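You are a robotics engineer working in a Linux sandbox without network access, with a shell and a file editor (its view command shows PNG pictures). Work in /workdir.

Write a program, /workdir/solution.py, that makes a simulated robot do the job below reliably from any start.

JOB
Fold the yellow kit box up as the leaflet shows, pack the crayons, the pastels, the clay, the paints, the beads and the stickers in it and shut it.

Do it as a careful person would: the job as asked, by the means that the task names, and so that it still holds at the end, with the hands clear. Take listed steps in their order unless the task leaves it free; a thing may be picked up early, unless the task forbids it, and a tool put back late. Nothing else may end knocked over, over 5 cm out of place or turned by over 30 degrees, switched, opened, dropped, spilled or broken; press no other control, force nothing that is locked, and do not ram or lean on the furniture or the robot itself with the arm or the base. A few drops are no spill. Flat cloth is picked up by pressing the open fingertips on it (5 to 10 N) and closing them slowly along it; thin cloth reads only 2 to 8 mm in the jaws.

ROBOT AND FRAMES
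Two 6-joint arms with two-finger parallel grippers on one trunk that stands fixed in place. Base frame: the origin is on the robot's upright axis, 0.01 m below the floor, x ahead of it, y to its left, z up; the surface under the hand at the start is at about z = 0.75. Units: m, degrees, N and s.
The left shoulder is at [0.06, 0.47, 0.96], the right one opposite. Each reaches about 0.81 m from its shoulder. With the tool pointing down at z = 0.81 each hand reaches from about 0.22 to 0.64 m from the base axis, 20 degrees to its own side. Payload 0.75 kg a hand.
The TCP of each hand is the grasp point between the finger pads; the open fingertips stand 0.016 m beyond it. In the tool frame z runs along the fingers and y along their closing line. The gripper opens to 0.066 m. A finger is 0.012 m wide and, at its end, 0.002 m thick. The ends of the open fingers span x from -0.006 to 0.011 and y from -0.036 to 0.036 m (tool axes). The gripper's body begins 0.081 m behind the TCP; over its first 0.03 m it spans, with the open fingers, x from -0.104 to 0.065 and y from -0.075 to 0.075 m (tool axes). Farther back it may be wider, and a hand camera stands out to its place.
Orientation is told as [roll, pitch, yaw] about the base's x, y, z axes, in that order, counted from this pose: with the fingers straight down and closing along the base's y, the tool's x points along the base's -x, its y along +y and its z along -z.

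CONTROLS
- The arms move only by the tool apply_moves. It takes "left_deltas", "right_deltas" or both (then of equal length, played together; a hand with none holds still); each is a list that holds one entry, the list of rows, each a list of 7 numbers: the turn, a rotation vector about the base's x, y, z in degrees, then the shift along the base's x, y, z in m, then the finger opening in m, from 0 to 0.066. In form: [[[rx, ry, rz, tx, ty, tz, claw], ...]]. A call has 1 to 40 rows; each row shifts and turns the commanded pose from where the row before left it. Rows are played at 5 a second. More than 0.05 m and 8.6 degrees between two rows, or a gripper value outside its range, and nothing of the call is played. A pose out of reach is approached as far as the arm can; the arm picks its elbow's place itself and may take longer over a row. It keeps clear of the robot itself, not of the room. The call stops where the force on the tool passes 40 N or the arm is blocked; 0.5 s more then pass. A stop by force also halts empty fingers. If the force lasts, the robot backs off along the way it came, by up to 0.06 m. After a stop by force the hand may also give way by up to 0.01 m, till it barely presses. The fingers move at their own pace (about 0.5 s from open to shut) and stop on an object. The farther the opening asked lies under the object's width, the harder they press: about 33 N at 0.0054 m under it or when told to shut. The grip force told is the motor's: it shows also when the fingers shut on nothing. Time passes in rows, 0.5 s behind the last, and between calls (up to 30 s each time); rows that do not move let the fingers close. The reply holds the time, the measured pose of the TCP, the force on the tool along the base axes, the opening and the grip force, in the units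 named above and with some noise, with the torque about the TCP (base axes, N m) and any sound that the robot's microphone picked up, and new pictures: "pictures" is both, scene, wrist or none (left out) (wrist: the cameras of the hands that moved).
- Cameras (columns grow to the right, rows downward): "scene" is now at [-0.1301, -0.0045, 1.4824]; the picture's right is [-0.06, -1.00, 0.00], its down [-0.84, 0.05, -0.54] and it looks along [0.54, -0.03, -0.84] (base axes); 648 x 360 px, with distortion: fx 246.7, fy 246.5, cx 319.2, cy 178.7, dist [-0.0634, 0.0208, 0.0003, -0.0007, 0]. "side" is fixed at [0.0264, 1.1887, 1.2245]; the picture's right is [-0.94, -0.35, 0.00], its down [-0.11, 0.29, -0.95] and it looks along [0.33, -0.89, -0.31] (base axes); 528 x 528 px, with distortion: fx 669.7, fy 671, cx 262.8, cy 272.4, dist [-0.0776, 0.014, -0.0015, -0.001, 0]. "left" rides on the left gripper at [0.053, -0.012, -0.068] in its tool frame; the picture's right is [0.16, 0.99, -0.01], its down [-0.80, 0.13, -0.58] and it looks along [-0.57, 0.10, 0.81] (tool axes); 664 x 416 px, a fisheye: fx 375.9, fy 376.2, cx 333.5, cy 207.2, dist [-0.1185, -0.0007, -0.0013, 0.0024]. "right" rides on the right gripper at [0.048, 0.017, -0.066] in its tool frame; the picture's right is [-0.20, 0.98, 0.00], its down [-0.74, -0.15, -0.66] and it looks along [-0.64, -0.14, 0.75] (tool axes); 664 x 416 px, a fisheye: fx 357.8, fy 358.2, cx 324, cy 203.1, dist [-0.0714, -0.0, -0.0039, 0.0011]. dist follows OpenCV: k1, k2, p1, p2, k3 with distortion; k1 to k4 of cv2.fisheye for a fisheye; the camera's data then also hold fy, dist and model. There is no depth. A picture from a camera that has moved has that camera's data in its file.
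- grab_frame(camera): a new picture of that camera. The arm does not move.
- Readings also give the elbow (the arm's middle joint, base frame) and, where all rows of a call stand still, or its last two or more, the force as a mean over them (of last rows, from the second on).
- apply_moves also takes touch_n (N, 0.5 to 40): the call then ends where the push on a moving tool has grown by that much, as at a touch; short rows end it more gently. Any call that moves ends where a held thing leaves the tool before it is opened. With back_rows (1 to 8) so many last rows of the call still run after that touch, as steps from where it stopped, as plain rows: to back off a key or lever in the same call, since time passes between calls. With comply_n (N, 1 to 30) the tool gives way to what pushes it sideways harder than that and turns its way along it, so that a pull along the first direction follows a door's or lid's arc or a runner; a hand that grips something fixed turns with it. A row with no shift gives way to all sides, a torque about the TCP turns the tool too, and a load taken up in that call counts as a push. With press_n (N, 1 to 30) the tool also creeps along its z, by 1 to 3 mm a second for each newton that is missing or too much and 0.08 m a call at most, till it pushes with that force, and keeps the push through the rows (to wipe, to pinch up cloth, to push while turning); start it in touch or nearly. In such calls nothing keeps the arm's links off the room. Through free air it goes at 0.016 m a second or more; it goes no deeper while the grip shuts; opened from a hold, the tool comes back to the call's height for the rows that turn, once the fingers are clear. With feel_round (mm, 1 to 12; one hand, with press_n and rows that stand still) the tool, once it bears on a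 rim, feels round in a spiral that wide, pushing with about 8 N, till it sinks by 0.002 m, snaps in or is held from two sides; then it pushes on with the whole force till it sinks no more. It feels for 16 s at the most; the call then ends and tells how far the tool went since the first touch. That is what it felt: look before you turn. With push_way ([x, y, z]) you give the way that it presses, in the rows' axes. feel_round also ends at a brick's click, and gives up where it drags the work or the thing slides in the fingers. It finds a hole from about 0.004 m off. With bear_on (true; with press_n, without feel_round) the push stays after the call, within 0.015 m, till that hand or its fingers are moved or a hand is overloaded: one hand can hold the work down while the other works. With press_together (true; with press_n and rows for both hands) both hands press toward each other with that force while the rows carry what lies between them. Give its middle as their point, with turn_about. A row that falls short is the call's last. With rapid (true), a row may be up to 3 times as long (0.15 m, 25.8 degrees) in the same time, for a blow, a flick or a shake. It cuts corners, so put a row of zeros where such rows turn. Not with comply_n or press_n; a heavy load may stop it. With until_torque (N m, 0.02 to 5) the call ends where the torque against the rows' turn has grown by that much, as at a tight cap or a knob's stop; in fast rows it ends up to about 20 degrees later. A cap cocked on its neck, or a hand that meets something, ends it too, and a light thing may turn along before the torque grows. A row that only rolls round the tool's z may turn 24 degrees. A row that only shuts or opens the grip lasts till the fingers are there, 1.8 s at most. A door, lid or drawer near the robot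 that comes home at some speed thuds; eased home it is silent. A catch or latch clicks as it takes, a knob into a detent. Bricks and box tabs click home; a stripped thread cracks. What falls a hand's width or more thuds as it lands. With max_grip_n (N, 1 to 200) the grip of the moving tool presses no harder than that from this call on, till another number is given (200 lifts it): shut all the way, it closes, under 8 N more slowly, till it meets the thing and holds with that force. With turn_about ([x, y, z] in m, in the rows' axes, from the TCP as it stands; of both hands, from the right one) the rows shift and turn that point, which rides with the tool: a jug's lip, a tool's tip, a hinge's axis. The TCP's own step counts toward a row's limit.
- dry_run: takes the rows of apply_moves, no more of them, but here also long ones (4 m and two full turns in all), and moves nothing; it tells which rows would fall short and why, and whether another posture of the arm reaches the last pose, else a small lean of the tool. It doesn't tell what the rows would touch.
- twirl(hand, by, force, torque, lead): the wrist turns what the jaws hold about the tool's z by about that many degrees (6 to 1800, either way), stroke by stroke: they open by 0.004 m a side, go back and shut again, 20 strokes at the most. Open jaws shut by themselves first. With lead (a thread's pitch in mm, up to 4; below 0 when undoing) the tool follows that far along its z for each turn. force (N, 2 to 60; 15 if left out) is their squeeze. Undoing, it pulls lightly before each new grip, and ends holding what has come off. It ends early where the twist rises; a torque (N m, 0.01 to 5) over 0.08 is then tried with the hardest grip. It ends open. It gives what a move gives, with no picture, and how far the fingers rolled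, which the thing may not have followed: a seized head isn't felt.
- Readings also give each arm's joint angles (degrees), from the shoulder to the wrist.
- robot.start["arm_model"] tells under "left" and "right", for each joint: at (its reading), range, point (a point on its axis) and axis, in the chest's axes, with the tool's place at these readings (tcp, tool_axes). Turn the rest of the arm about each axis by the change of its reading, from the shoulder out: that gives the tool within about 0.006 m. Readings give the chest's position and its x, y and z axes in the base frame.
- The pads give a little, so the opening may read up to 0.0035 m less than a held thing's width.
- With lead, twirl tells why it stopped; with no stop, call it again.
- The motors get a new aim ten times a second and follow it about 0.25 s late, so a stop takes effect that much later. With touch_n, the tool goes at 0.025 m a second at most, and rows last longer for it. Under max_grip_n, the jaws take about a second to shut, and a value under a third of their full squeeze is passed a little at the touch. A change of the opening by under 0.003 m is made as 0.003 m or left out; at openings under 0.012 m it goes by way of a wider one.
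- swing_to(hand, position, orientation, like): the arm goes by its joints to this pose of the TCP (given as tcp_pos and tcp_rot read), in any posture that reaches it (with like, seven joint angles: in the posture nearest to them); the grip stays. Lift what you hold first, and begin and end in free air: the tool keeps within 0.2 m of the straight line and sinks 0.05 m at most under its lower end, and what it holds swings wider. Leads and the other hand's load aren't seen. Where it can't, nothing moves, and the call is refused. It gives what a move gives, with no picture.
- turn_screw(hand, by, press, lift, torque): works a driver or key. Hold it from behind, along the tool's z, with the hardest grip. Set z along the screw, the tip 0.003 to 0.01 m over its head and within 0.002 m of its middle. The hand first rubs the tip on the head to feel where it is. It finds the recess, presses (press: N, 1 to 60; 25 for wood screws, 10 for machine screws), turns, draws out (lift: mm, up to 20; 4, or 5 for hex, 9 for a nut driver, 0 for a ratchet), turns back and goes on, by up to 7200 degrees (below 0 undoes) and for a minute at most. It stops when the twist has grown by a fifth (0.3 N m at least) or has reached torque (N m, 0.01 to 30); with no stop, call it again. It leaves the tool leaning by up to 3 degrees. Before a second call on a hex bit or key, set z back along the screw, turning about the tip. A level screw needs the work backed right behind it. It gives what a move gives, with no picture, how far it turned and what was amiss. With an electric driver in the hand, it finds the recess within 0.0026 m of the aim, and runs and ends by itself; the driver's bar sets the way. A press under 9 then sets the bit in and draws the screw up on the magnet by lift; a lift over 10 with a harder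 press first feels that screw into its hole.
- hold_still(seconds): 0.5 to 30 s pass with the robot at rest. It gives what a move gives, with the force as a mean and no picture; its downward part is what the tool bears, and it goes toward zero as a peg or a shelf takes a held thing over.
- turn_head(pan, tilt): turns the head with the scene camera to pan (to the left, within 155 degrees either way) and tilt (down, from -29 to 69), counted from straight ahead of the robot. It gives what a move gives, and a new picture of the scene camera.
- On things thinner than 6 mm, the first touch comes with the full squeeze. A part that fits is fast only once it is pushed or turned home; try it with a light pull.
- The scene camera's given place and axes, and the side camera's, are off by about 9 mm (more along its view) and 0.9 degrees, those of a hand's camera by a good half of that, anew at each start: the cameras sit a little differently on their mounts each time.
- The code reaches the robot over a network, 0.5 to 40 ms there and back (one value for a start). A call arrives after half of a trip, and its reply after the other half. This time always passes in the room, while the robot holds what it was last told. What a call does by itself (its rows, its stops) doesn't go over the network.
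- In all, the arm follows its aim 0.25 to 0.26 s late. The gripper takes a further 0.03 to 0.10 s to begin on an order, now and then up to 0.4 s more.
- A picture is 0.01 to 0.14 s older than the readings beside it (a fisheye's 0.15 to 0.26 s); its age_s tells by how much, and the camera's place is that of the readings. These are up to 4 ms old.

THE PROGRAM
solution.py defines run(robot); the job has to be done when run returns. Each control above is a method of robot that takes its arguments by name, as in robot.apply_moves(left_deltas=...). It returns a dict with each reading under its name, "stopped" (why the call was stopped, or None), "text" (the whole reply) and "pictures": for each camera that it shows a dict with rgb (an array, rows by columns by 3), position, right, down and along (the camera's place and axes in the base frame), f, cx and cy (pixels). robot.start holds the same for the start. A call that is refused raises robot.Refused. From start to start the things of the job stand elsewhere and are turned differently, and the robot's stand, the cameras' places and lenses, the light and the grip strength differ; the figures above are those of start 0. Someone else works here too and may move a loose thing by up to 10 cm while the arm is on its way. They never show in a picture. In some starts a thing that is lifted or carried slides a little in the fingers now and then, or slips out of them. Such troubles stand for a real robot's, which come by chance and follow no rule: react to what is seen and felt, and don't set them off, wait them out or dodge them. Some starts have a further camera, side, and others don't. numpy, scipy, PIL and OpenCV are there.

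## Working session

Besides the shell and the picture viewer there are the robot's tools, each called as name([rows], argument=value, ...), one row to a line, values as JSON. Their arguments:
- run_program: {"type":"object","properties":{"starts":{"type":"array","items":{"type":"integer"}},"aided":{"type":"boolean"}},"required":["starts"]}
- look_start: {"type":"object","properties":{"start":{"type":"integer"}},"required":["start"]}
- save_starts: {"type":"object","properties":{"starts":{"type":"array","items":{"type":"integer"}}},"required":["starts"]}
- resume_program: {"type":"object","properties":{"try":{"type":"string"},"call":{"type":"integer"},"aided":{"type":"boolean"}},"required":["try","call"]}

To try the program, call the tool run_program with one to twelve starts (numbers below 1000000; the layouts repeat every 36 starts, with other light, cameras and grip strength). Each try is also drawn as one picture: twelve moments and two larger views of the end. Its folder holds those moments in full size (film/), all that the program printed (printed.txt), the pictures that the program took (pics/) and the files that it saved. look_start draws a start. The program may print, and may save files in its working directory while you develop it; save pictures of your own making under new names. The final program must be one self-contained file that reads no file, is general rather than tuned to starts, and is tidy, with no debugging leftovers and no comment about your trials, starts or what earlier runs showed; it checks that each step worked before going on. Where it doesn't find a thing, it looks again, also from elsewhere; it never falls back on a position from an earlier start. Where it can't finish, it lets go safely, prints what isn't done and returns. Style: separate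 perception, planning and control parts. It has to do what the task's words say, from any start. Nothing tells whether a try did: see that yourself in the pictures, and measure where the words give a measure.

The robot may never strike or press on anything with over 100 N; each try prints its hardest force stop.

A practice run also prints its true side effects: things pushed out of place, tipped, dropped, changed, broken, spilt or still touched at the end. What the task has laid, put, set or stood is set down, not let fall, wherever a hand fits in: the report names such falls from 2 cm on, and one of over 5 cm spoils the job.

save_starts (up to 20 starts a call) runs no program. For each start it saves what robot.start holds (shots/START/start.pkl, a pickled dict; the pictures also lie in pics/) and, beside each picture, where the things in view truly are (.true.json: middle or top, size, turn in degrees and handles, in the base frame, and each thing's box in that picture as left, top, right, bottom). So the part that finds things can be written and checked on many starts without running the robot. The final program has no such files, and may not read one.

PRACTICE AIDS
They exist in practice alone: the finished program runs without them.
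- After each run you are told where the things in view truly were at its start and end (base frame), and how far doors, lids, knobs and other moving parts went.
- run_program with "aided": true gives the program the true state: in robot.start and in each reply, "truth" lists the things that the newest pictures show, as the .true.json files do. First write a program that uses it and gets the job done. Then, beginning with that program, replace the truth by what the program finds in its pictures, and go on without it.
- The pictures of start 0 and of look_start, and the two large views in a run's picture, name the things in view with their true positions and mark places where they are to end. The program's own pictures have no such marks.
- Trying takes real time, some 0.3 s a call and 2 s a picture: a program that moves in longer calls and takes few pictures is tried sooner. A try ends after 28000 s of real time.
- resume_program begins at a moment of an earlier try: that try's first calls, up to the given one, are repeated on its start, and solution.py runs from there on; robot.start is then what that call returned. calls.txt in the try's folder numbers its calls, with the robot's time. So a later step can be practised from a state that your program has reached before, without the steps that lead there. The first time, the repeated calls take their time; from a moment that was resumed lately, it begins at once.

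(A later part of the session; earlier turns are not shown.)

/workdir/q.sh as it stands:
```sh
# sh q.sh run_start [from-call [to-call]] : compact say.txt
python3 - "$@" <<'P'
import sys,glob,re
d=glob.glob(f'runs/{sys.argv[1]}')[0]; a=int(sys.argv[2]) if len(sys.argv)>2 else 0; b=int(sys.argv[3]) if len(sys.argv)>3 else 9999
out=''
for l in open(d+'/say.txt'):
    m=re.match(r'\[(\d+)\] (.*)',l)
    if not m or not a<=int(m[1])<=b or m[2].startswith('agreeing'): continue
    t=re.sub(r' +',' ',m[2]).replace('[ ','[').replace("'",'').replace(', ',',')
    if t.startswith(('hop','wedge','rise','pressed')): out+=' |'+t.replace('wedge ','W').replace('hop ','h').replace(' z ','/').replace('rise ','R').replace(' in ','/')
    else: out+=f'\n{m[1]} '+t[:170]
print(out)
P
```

```bash
cd /workdir && ls && wc -l src/*.py
```

```text
a_.py
build.py
cal0.pkl
cal1.pkl
calls.py
casts.pkl
col.pkl
col.py
col2.py
col3.py
d1.py
d2.py
dbg.py
dev.py
ed.py
f2.py
fing.py
fitkin.py
fitkin2.py
fitservo.py
flat.py
fmap.py
force.py
fs.py
geo0.py
hz.py
kin.pkl
last.sh
lay.py
lib.py
mock.py
mockall.sh
mont.py
off0.pkl
off1.pkl
ph.py
pics
pk.py
pk2.py
pk3.py
pl.py
plot.py
q.sh
rake_behind.txt
runs
s.sh
shots
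sm.py
solution.py
src
src_bak_039
src_bak_055
src_bak_057
src_bak_062
src_bak_067
src_bak_069
src_bak_072
st.py
start0
study.py
sv.py
t1.py
t10.py
t11.py
t12.py
t13.py
t2.py
t3.py
t4.py
t5.py
t6.py
t7.py
t8.py
t9.py
top.py
v
wl.py
wz.py
   111 src/10_geometry.py
   109 src/20_arm.py
    80 src/30_box.py
   203 src/40_vision.py
   214 src/45_estimate.py
    93 src/46_locate.py
   131 src/47_things.py
   193 src/50_plan.py
   430 src/55_strokes.py
   268 src/57_steps.py
   199 src/60_control.py
   135 src/65_watch.py
   373 src/70_job.py
    38 src/base0.py
   108 src/devwrap.py
    30 src/e1.py
    25 src/e10.py
    19 src/e11.py
    10 src/e12.py
    22 src/e13.py
    15 src/e14.py
     3 src/e15.py
    12 src/e16.py
    11 src/e17.py
     7 src/e18.py
    15 src/e19.py
    41 src/e2.py
    12 src/e20.py
    18 src/e3.py
    22 src/e4.py
    21 src/e5.py
    14 src/e6.py
    12 src/e7.py
    17 src/e8.py
    27 src/e9.py
    27 src/kin0.py
  3065 total
```

```bash
cd /workdir && sh q.sh 073_start65 | cut -c1-260 | head -120
```

```text
719 seen err -0.6 -1.1 -0.3 bw=59/53 l=48/54 lf=85/43 llw=108/100
719 plan backing r 0.93 [back wall,42,-1] l 0.40 [front wall,30,-1] |hop! -0.8
724 stand r at [1.1 97.6 34.3] miss [1.1 0.4 -2.2] push [0.2 -2.7 0.4] F [2 8 4] w 66
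725 stand TRUE bw=90.5 lbe=90.0 rbe=90.0
727 ease r at [-0. 97.4 34.6] miss [-0. 0.3 -1.9] push [0.9 -0.6 1.2] F [2 4 3] w 66
728 ease TRUE bw=90.5 lbe=90.0 rbe=90.0
732 seen err 7.8 10.5 -13.2 bw=86/75 lf=52/43 llw=108/100
736 hold l at [-18.5 -89.7 78.1] miss [-18.5 -20.8 8.4] push [-7.6 11.9 -9.9] F [1 -12 6] w 35
737 hold TRUE bw=86.4 fw=89.5 iw=98.9 lbe=89.4 lf=24.5 rbe=89.4 rfe=89.6 wt=80.1
738 ! stopped in row 12 (left hand): the held thing left the tool; the comma
739 hold l at [-22.5 -92.2 72.7] miss [-22.5 -29.3 3. ] push [-7.1 12.4 -6.7] F [4 -16 6] w 32
740 hold TRUE bw=86.6 fw=89.5 iw=98.9 lbe=89.4 lf=21.4 lfe=89.6 rbe=89.4 wt=80.1 |pressed 14.3 |pressed 12.5
745 ! stopped in row 2 (left hand): FORCE at 88 N (the readings are from aft
745 FAILED stopped in row 2 (left hand): the force on the tool passed its limit at 88 N (th
752 seen err -0.1 -0.2 0.2 bw=55/53 l=56/56 lf=87/0 llw=112/100
752 plan backing r 1.72 [back wall,42,1] l 0.81 [front wall,30,1] |hop! 7.2
758 stand r at [2.4 95.6 37.3] miss [2.4 -1.5 0.8] push [-3.2 -7.8 -5.9] F [4 8 4] w 66
759 stand TRUE bw=90.5 lbe=90.0 rbe=90.0
761 ease r at [2.1 95.8 35.9] miss [2.1 -1.3 -0.6] push [-0.3 -0.9 0.1] F [-1 2 3] w 66
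762 ease TRUE bw=89.8 lbe=89.6 rbe=89.6
766 seen err -3.6 21.8 0.1 bw=86/78 lf=52/0 llw=112/100
770 hold l at [8.2 -54.8 80.4] miss [8.2 14.1 10.7] push [-7.9 7.9 -8.9] F [7 -6 6] w 27
771 hold TRUE bw=86.0 fw=89.5 iw=96.8 l=78.6 lbe=89.4 lf=-22.5 rbe=89.4 wt=82.3
772 hold l at [7.1 -50.3 80.2] miss [7.1 12.6 10.5] push [-8.1 8.3 -8.8] F [6 -6 5] w 27
773 hold TRUE bw=86.1 fw=89.5 iw=96.8 l=78.8 lbe=89.4 lf=-23.7 rbe=89.4 wt=82.3
774 hold l at [4.7 -49. 78.5] miss [4.7 7.9 8.8] push [-7.3 8.3 -8.2] F [5 -6 4] w 28
775 hold TRUE bw=86.1 fw=89.5 iw=96.8 l=79.2 lbe=89.4 lf=-23.1 rbe=89.4 wt=82.3
775 FAILED the flap does not go in
782 seen err -0.3 -0.3 0.1 bw=55/53 l=55/56 lf=52/5 llw=112/99
782 plan backing r 1.56 [back wall,42,-1] l 0.73 [front wall,30,-1] |hop! 7.1
789 stand r at [2.3 98.4 36.2] miss [2.3 1.3 -0.3] push [-1.6 -5.8 -4.5] F [3 8 3] w 66
790 stand TRUE bw=90.5 fw=90.5 iw=96.7 lbe=90.0 lfe=90.0 rbe=90.0 rfe=90.0 wt=82.5
792 ease r at [2.8 98.6 34.7] miss [2.8 1.4 -1.7] push [-0.9 -2.5 -0.3] F [1 4 0] w 66
793 ease TRUE bw=90.5 fw=89.5 iw=96.6 lbe=90.0 lfe=89.6 rbe=90.0 rfe=89.6 wt=82.5
797 seen err -0.0 28.8 -2.6 bw=85/76 lf=52/5 llw=112/99
797 FAILED the flap is out of reach
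804 seen err -0.5 0.6 0.8 bw=56/53 l=54/56 lf=52/5 llw=109/99
804 plan backing r 1.45 [back wall,42,-1] l 0.59 [front wall,30,1] |hop! 5.3
812 stand r at [1.6 98.7 34.4] miss [1.6 1.6 -2.1] push [-0.8 -4.4 -2.1] F [4 10 2] w 66
813 stand TRUE bw=90.5 fw=90.5 iw=96.6 lbe=90.0 lfe=90.0 rbe=90.0 rfe=90.0 wt=82.5
815 ease r at [2.4 98.1 34.3] miss [2.4 1. -2.2] push [-0.4 -1.9 -1.3] F [1 3 1] w 66
816 ease TRUE bw=90.5 fw=89.7 iw=96.6 lbe=90.0 lfe=89.6 rbe=90.0 rfe=89.6 wt=82.5
820 seen err -3.2 26.6 -0.3 bw=88/76 lf=53/5 llw=109/99
824 hold l at [11.5 -53.9 76.4] miss [11.5 15. 6.6] push [-7.2 7.3 -7.1] F [6 -4 4] w 28
825 hold TRUE bw=50.4 fw=89.5 iw=96.6 l=55.4 lbe=87.7 rbe=89.3 rs=90.8 wt=82.5
826 hold l at [10.6 -48.2 75.5] miss [10.6 14.7 5.8] push [-5.6 5.9 -5.7] F [6 -4 4] w 28
827 hold TRUE bw=50.4 fw=89.5 iw=96.6 l=55.4 lbe=87.7 rbe=89.3 rs=90.8 wt=82.5 |pressed 0.9 |pressed -9.1
839 seen err 1.1 -0.8 0.1 bw=52/50 l=55/55 lf=88/7 llw=105/99
839 plan backing r 1.19 [back wall,42,-1] l 0.48 [front wall,30,-1] |hop! 5.5
845 stand r at [0.4 101.4 32.8] miss [0.4 4.3 -3.7] push [-2. -7. -2.] F [3 10 2] w 66
846 stand TRUE bw=86.2 lbe=89.4 rbe=89.4
848 ease r at [-0. 101. 33.1] miss [-0. 3.8 -3.4] push [-1.1 -4.1 -1.4] F [1 5 2] w 66
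849 ease TRUE bw=85.8 lbe=89.4 rbe=89.4
853 seen err 3.3 15.5 -30.4 bw=87/75 lf=51/7 llw=105/99
856 FAILED the right hand cannot reach its way
863 seen err -1.0 0.2 1.0 bw=63/53 l=39/56 lf=49/7
863 plan backing r 0.90 [back wall,42,-1] l 0.64 [front wall,30,1] |hop! 5.1
870 stand r at [-0.1 99. 38.8] miss [-0.1 1.9 2.3] push [-2.8 -7.9 -3.9] F [5 10 3] w 66
871 stand TRUE bw=90.5 fw=90.5 iw=96.6 lbe=90.0 lfe=90.0 rbe=90.1 rfe=90.0 wt=82.5
873 ease r at [-1.3 98.6 38.4] miss [-1.3 1.5 1.9] push [-1.1 -3.9 -2.9] F [-1 4 4] w 66
874 ease TRUE bw=90.5 fw=89.8 iw=96.5 lbe=90.0 lfe=89.6 rbe=90.0 rfe=89.6 wt=82.6
878 seen err -3.5 0.1 0.4 bw=88/80 l=42/55 lf=53/7
882 hold l at [10.6 -50.9 75.7] miss [10.6 18.1 6. ] push [-6.4 5.7 -5.9] F [-2 0 -4] w 28
883 hold TRUE bw=90.5 fw=89.5 iw=96.5 l=85.6 lbe=90.0 lf=7.4 rbe=90.0 wt=82.6
884 hold l at [10.1 -44.7 77.6] miss [10.1 18.3 7.9] push [-8.2 7.2 -7.2] F [0 -1 -3] w 28
885 hold TRUE bw=90.5 fw=89.5 iw=96.5 l=84.6 lbe=90.0 lf=7.4 rbe=90.0 wt=82.6
886 hold l at [11.8 -39.3 77. ] miss [11.8 17.6 7.3] push [-5.7 5.2 -6. ] F [1 -1 -2] w 28
887 hold TRUE bw=90.5 fw=89.5 iw=96.5 l=84.6 lbe=90.0 lf=7.4 rbe=90.0 wt=82.6
887 FAILED the flap does not go in
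894 seen err -2.1 0.6 0.9 bw=58/52 l=44/55 lf=53/7
894 plan backing r 0.80 [back wall,42,-1] l 0.52 [front wall,30,1] |hop! 5.3
902 stand r at [-0.5 98.7 38. ] miss [-0.5 1.6 1.5] push [-1.9 -6.2 -2.1] F [6 11 4] w 66
903 stand TRUE bw=90.5 fw=90.5 iw=96.5 lbe=90.0 lfe=90.0 rbe=90.0 rfe=90.0 wt=82.6
905 ease r at [-0.6 98.4 37.8] miss [-0.6 1.3 1.3] push [-1.6 -4.2 -1.8] F [0 4 3] w 66
906 ease TRUE bw=90.5 fw=90.0 iw=96.5 lbe=90.0 lfe=89.6 rbe=90.0 rfe=89.6 wt=82.6
910 seen err -3.4 -0.1 -0.2 bw=86/79 l=46/55 lf=53/7
914 hold l at [8.7 -52.9 79.2] miss [8.7 16. 10.1] push [-6.3 5.8 -7.7] F [2 -2 -3] w 26
915 hold TRUE bw=88.6 fw=89.5 iw=96.5 l=76.5 lbe=89.5 lf=-24.6 rbe=89.5 wt=82.6
916 hold l at [8.5 -47.7 78.3] miss [8.5 15.2 9.1] push [-5.4 5.2 -6.6] F [3 -3 0] w 27
917 hold TRUE bw=87.5 fw=89.5 iw=96.5 l=77.0 lbe=89.5 lf=-26.5 rbe=89.5 wt=82.6
918 hold l at [5.9 -44.8 78.5] miss [5.9 12.1 9.4] push [-4.9 5.3 -7. ] F [3 -4 0] w 27
919 hold TRUE bw=86.6 fw=89.5 iw=96.5 l=77.6 lbe=89.5 lf=-27.6 rbe=89.5 wt=82.6
919 FAILED the flap does not go in
926 seen err 1.2 -0.3 0.2 bw=54/50 l=51/54 lf=53/4
926 Traceback run:2600 experiment:2658 shut_box:2523 Failure(the lid does not stay shut)
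```

```bash
cd /workdir && cat src/70_job.py
```

```text
# ======================================================================================
# The job
# ======================================================================================
SETTING_TIME = 6  # seconds for which a crease is held so that it keeps its share of the bend
OVERSHOOT = 11 * MM  # a pushing finger that gets this far beyond its aim has lost the card
PACK_GRIP = 12  # newtons


class Job:
    def __init__(self, arms):
        self.arms, self.world, self.watcher = arms, arms.world, Watcher(arms)

    def slide_box(self, *groups):
        """Slides the box if that eases a step of each group; tells whether it has."""
        choices = [pairings(self.world, steps) for steps in groups]
        costs = [best_team(self.world, pairs).cost for pairs in choices]
        return self.slide(max(costs) > EASY and better_placement(self.world, choices, sum(costs) - 0.5))

    def slide(self, drag):
        if drag:
            self.attempt(self.drag, drag)
            self.watcher.survey()
        return bool(drag)

    def attempt(self, action, *plans):
        """Tells whether an action ran to its end; if not, the hands back off."""
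        try:
            action(*plans)
        except Failure as failure:
            R.say('FAILED', str(failure)[:80])
            self.arms.back_off()
            return False
        return True

    def play(self, phase, *plans, **options):
        paths = {plan.hand: plan.stroke[phase] for plan in plans if phase in plan.stroke}
        if paths:
            self.arms.move(paths, **options)

    def bear_down(self, phase, plan, factors, slack):
        """Plays a phase with ever more downward force till the hand is down; tells whether it came close to that."""
        for factor in factors:
            self.arms.move({plan.hand: [point._replace(load=point.load * [1, 1, factor, 1, 1, 1]) for point in plan.stroke[phase]]}, rest=1)
            R.say('pressed %.1f' % (self.arms.miss(plan.hand)[2] / MM))
            if self.arms.miss(plan.hand)[2] < slack:
                break
        return self.arms.miss(plan.hand)[2] < slack + 5 * MM

    def begin(self, *plans):
        self.arms.swing({**PARKING, **self.arms.first_stations(*plans)})
        self.play("approach", *plans, rest=1)
        R.say('hop! %.1f' % (max(self.arms.miss(plan.hand)[2] for plan in plans) / MM))
        if any(self.arms.miss(plan.hand)[2] > 10 * MM for plan in plans):
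            raise Failure("a hand has come down on something")
        self.arms.settle(plans[0].hand)

    def drag(self, plan):
        self.begin(plan)
        self.play("grip", plan, max_grip_n=25, rest=4)
        self.play("drag", plan, rest=1)
        self.world.move_box(plan.make.keywords["motion"])
        self.play("release", plan, max_grip_n=200)
        self.play("leave", plan)

    def hold_down(self, worker, holder):
        """The holding hand presses the box down and leans against the push that is to come."""
        pushes = [point.load * [1, 1, 0, 0, 0, 0] for phase in worker.stroke.values() for point in phase]
        hold = holder.stroke["hold"][0]
        self.arms.land({plan.hand: plan.stroke["land"][0] for plan in (worker, holder) if "land" in plan.stroke})
        self.play("grip", holder, rest=3)
        self.arms.move({holder.hand: [hold, hold._replace(load=hold.load - 0.5 * max(pushes, key=np.linalg.norm))]})

    def wedge(self, worker, inward):
        """Slides the outer finger up to a flap's edge; it hops higher if it sticks to the table."""
        arms, hand = self.arms, worker.hand
        arms.land({hand: worker.stroke["land"][0]})
        table = arms.lower_finger(hand)[2]
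        for height in MM * np.array([0, 1.5, 3.5, 6]):
            arms.move({hand: [shifted(point, height * Z) for point in worker.stroke["hop"]]})
            R.say('hop %.1f z %.1f' % (arms.miss(hand) @ inward / MM, arms.miss(hand)[2] / MM))
            if arms.miss(hand) @ inward > -3 * MM or arms.lower_finger(hand)[2] > table + 0.6 * MM:
                break
        self.play("wedge", worker)
        R.say('wedge %.1f z %.1f' % (arms.miss(hand) @ inward / MM, arms.miss(hand)[2] / MM))

    def pry(self, worker):
        """Works the outer finger under a flat flap's edge."""
        arms, hand, jog = self.arms, worker.hand, worker.stroke["jog"][0]
        inward, table = unit(jog.load[:3] * [1, 1, 0]), arms.lower_finger(hand)[2]
        wanted = jog.tip[2, 3] - worker.stroke["land"][0].tip[2, 3]
        for _ in range(3):
            self.wedge(worker, inward)
            if arms.miss(hand) @ inward < OVERSHOOT:
                break
            arms.offsets[hand] = arms.offsets[hand] - 3 * MM * inward
            self.play("retreat", worker)
        else:
            raise Failure("the finger slides over the card")
        for _ in range(4):
            arms.move({hand: [jog]}, rest=1)
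            rise = arms.lower_finger(hand)[2] - table
            if rise > 0.65 * wanted:
                break
            jog = shifted(jog, (wanted - rise) * Z)
        R.say('rise %.1f in %.1f' % (rise / MM, arms.miss(hand) @ inward / MM))
        if arms.miss(hand) @ inward < OVERSHOOT:
            arms.offsets[hand] = arms.offsets[hand] + np.clip(arms.miss(hand) @ inward, -5 * MM, 5 * MM) * inward
        self.play("back", worker)
        self.wedge(worker, inward)
        if "loosen" in worker.stroke:
            self.play("loosen", worker)
            self.play("retreat", worker)
            self.wedge(worker, inward)

    def fold(self, worker, holder):
        self.begin(worker, holder)
        self.hold_down(worker, holder)
        if "wedge" in worker.stroke:
            self.pry(worker)
        self.play("lift", worker)
        if "nip" in worker.stroke:
            self.play("nip", worker)
            self.arms.wait(SETTING_TIME)
        self.play("grip", worker, rest=3)
        self.play("fold", worker)
        if worker.make.func is ear_folding:
            self.arms.settle(worker.hand)
        self.arms.wait(SETTING_TIME)
        self.play("unload", worker)
        self.play("leave", worker)
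        self.play("leave", holder)

    def lock_front(self, worker, holder):
        self.begin(worker, holder)
        self.hold_down(worker, holder)
        self.play("stand", worker, max_grip_n=30)
        self.play("roll", worker)
        if not self.bear_down("bend", worker, (1, 1.6, 2.2), 5 * MM):
            raise Failure("the inner wall does not roll over")
        clicks = self.arms.clicks
        for _ in range(5):
            for phase, rest in (("close", 2), ("squeeze", 7), ("rock", 3)):
                self.play(phase, worker, max_grip_n=30, rest=rest)
            if self.arms.servos[worker.hand].width < 0.013:
                for phase, grip in (("regrip", 10), ("drag", 10), ("home", 20)):
                    self.play(phase, worker, max_grip_n=grip, rest=6)
            self.play("reopen", worker, max_grip_n=200)
            if self.arms.clicks > clicks:
                break
        else:
            raise Failure("the tabs do not click home")
        self.play("leave", worker)
        self.play("leave", holder)

    def shut_lid(self, swing, holder):
        """The right hand swings the lid over and hands it to the left one, which tucks the flap in."""
        self.begin(swing, holder)
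        self.hold_down(swing, holder)
        self.play("fold", swing, rest=2)
        self.play("straddle", swing, rest=3)
        self.play("leave", holder)
        self.play("lower", swing)
        self.watcher.survey(LID_HELD, self.world.angles, busy=swing.hand)
        if lid_turn(self.world) < 115:
            raise Failure("the lid has slipped from the fingers")
        self.watcher.survey(LID_HELD, busy=swing.hand)
        tuck, backer = self.take_lid()
        self.play("leave", swing)
        self.meet(backer)
        self.tuck_flap(tuck, backer)

    def shut_again(self, backer, stopper):
        """Where the lid has sprung back, the right hand stands the back wall up against the left one."""
        self.begin(backer, stopper)
        self.play("meet", backer, stopper)
        self.play("stand", backer, stopper)
        self.arms.wait(SETTING_TIME)
        self.play("ease", backer, stopper)
        self.play("leave", stopper)
        self.watcher.survey({"back wall": 86, "lid flap": 52}, busy=backer.hand)
        self.tuck_flap(self.take_lid()[0], backer._replace(stroke=backer.make()))

    def meet(self, plan):
        self.arms.swing(self.arms.first_stations(plan))
        self.play("approach", plan)
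        self.play("meet", plan)

    def take_lid(self):
        """Lays the left hand on the lid; returns its plan and that of the hand which is to back the box."""
        _, _, tuck, backer = best_team(self.world, pairings(self.world, [TUCK_FLAP]))
        if not tuck:
            raise Failure("the flap is out of reach")
        self.meet(tuck)
        return tuck, backer

    def tuck_flap(self, tuck, backer):
        """Lowers the lid with its flap held back, and farther back if it lands on the front wall."""
        arms = self.arms
        for _ in range(3):
            self.play("hold", tuck, backer)
            if arms.miss(tuck.hand)[2] < 6 * MM:
                break
            arms.offsets[tuck.hand] = arms.offsets[tuck.hand] + 6 * MM * self.world.box[:3, 1]
        else:
            raise Failure("the flap does not go in")
        arms.offsets[tuck.hand] = 0 * Z
        self.play("unload", tuck, backer, rest=1)
        self.world.expect({"lid flap": 87 * DEG})
        self.play("open", tuck)
        self.press_home(tuck)
        self.play("leave", backer)

    def press_lid(self, plan, idle):
        self.begin(plan, idle)
        self.press_home(plan)

    def press_home(self, plan):
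        if not self.bear_down("press", plan, (1, 3, 6), 0):
            raise Failure("the lid does not go down")
        self.arms.wait(SETTING_TIME)
        self.play("leave", plan)

    def perform(self, *groups):
        """Does the easiest step of the first group and looks at the result; returns the step if it has worked."""
        for _ in range(4):
            slid = self.slide_box(*groups)
            _, step, worker, holder = best_team(self.world, pairings(self.world, groups[0]))
            if not slid and (step or not self.slide(plan_return(self.world))):
                break
        if not step:
            raise Failure("there is no room for the hands")
        action = {front_locking: self.lock_front, lid_swinging: self.shut_lid, backing: self.shut_again,
                  lid_pressing: self.press_lid}.get(step.make, self.fold)
        before = self.world.angles
        finished = self.attempt(action, worker, holder)
        self.watcher.survey(step.outcome, before)
        return step if finished and self.has_worked(step) else None

    def work_off(self, steps):
        """Does steps till the pictures show that each has worked."""
        for _ in range(len(steps) + 3):
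            done = self.perform(steps)
            steps = [step for step in steps if step is not done]
            if not steps:
                return
        if not all(map(self.has_worked, steps)):
            raise Failure(f"the {next(iter(steps[0].outcome))} does not stay folded")

    def has_worked(self, step):
        return all(self.world.angles[name] >= least * DEG for name, least in zip(step.outcome, np.atleast_1d(step.least)))

    def is_holding(self, plan):
        return abs(self.arms.servos[plan.hand].width - plan.make.keywords["pack"].size[1]) < 0.009

    def carry(self, start, end):
        self.play("lift", start, carrying=True)
        self.arms.swing({end.hand: self.arms.station(end.hand, end.stroke["lift"][-1])}, carrying=True)
        self.play("lower", end, rest=1, carrying=True)
        self.arms.settle(end.hand)

    def set_down(self, plan):
        self.play("sink", plan, rest=1, carrying=True)
        self.arms.land({plan.hand: plan.stroke["set"][0]})
        self.play("release", plan, max_grip_n=200, rest=3)
        self.play("leave", plan)

    def transfer(self, take, put):
        self.begin(take)
        self.play("reach", take)
        self.arms.land({take.hand: take.stroke["touch"][0]})
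        R.say('hop@ %.1f' % (self.arms.offsets[take.hand][2] / MM))
        if self.arms.offsets[take.hand][2] > 9 * MM:
            raise Failure("a finger has come down on a pack")
        self.play("grip", take, max_grip_n=PACK_GRIP, rest=7)
        if not self.is_holding(take):
            raise Failure("the fingers have missed the pack")
        try:
            if not is_short(take, put):
                self.carry(take, put)
            self.set_down(put)
        except Slip:
            raise
        except Failure:
            if self.arms.servos[put.hand].target.width == 0 and self.is_holding(take):
                self.carry(put, take)
                self.set_down(take)
            raise

    def rake(self, plan):
        self.begin(plan)
        self.arms.land({plan.hand: plan.stroke["set"][0]})
        self.play("rake", plan)
        self.play("leave", plan)

    def plan_packing(self, name):
        """The way to bring a pack into the box. Where there is none, the box or the pack is to be moved first."""
        world = self.world
        team = plan_transfer(world, name, slots(world, name))
        if team is not NO_TEAM or self.slide_box([packing_step(world, name)]):
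            return team
        rake = plan_rake(world, name)
        if rake:
            self.attempt(self.rake, rake)
            return NO_TEAM
        team = plan_transfer(world, name, nearer_spots(world, name))
        if team is NO_TEAM:
            self.slide(plan_room(world, corners(world.things[name])))
        return team

    def pack(self, name, pack, neatly):
        """Lays a pack, last seen as `pack`, in its place; tells whether it had to. One that has fallen into the box is laid down anew."""
        world, watcher, laid = self.world, self.watcher, True
        for tries in range(9):
            if pack and laid and is_packed(world, name, pack, neatly and tries < 4):
                watcher.packed.add(name)
                world.things.pop(name, None)
                return tries > 0
            watcher.packed.discard(name)
            take = None
            if pack:
                world.things[name] = pack
                _, _, take, put = self.plan_packing(name)
            else:
                world.things.pop(name, None)
                self.slide(plan_return(world) or plan_room(world, transform(world.box, HIDING_PLACES)))
            laid = not take or self.attempt(self.transfer, take, put)
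            pack = watcher.recheck(name, put.make.keywords["pack"]) if take and laid else watcher.search(name)
        raise Failure(f"the {name} cannot be brought into the box")

    def fold_box(self, groups=FOLDING):
        for steps in groups:
            self.work_off(steps)
            if steps[0] is LOCK_FRONT:
                self.world.locked = list(LOCK_FRONT.outcome)
                self.watcher.survey(LOCK_FRONT.outcome)

    def pack_box(self):
        """The packs on that side go first toward which the box stands. Then all are checked once more."""
        world = self.world
        self.slide_box(*([packing_step(world, name)] for name in PACKS))
        for name in sorted(PACKS, key=lambda name: packing_step(world, name).hands != [nearer_hand(world.box)]):
            self.pack(name, self.watcher.search(name), neatly=True)
        for _ in range(3):
            self.watcher.survey()
            if not any([self.pack(name, self.watcher.recheck(name, slots(world, name)[0]), neatly=False) for name in PACKS]):
                break

    def shut_box(self):
        for _ in range(7):
            turn = lid_turn(self.world)
            if turn > LID_UP:
                steps = [PRESS_LID] if turn > 171 else [STAND_BACK, TUCK_FLAP]
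            else:
                steps = [LIFT_LID] * (not self.has_worked(LIFT_LID)) + [SWING_LID, TUCK_FLAP]
            if self.perform(*([step] for step in steps)) and lid_turn(self.world) > 175:
                return
        raise Failure("the lid does not stay shut")


def run(robot):
    arms = Arms(robot, World({hand: Kinematics(hand) for hand in HANDS}))
    job = Job(arms)
    parts = {"finding the box": job.watcher.calibrate, "folding it": job.fold_box, "packing it": job.pack_box, "shutting it": job.shut_box}
    try:
        for name, part in list(parts.items()):
            part()
            del parts[name]
    except (Failure, robot.Refused) as failure:
        print(f"Not done: {', '.join(parts)} ({failure}).")
        arms.back_off()
    job.attempt(arms.swing, PARKING)
```

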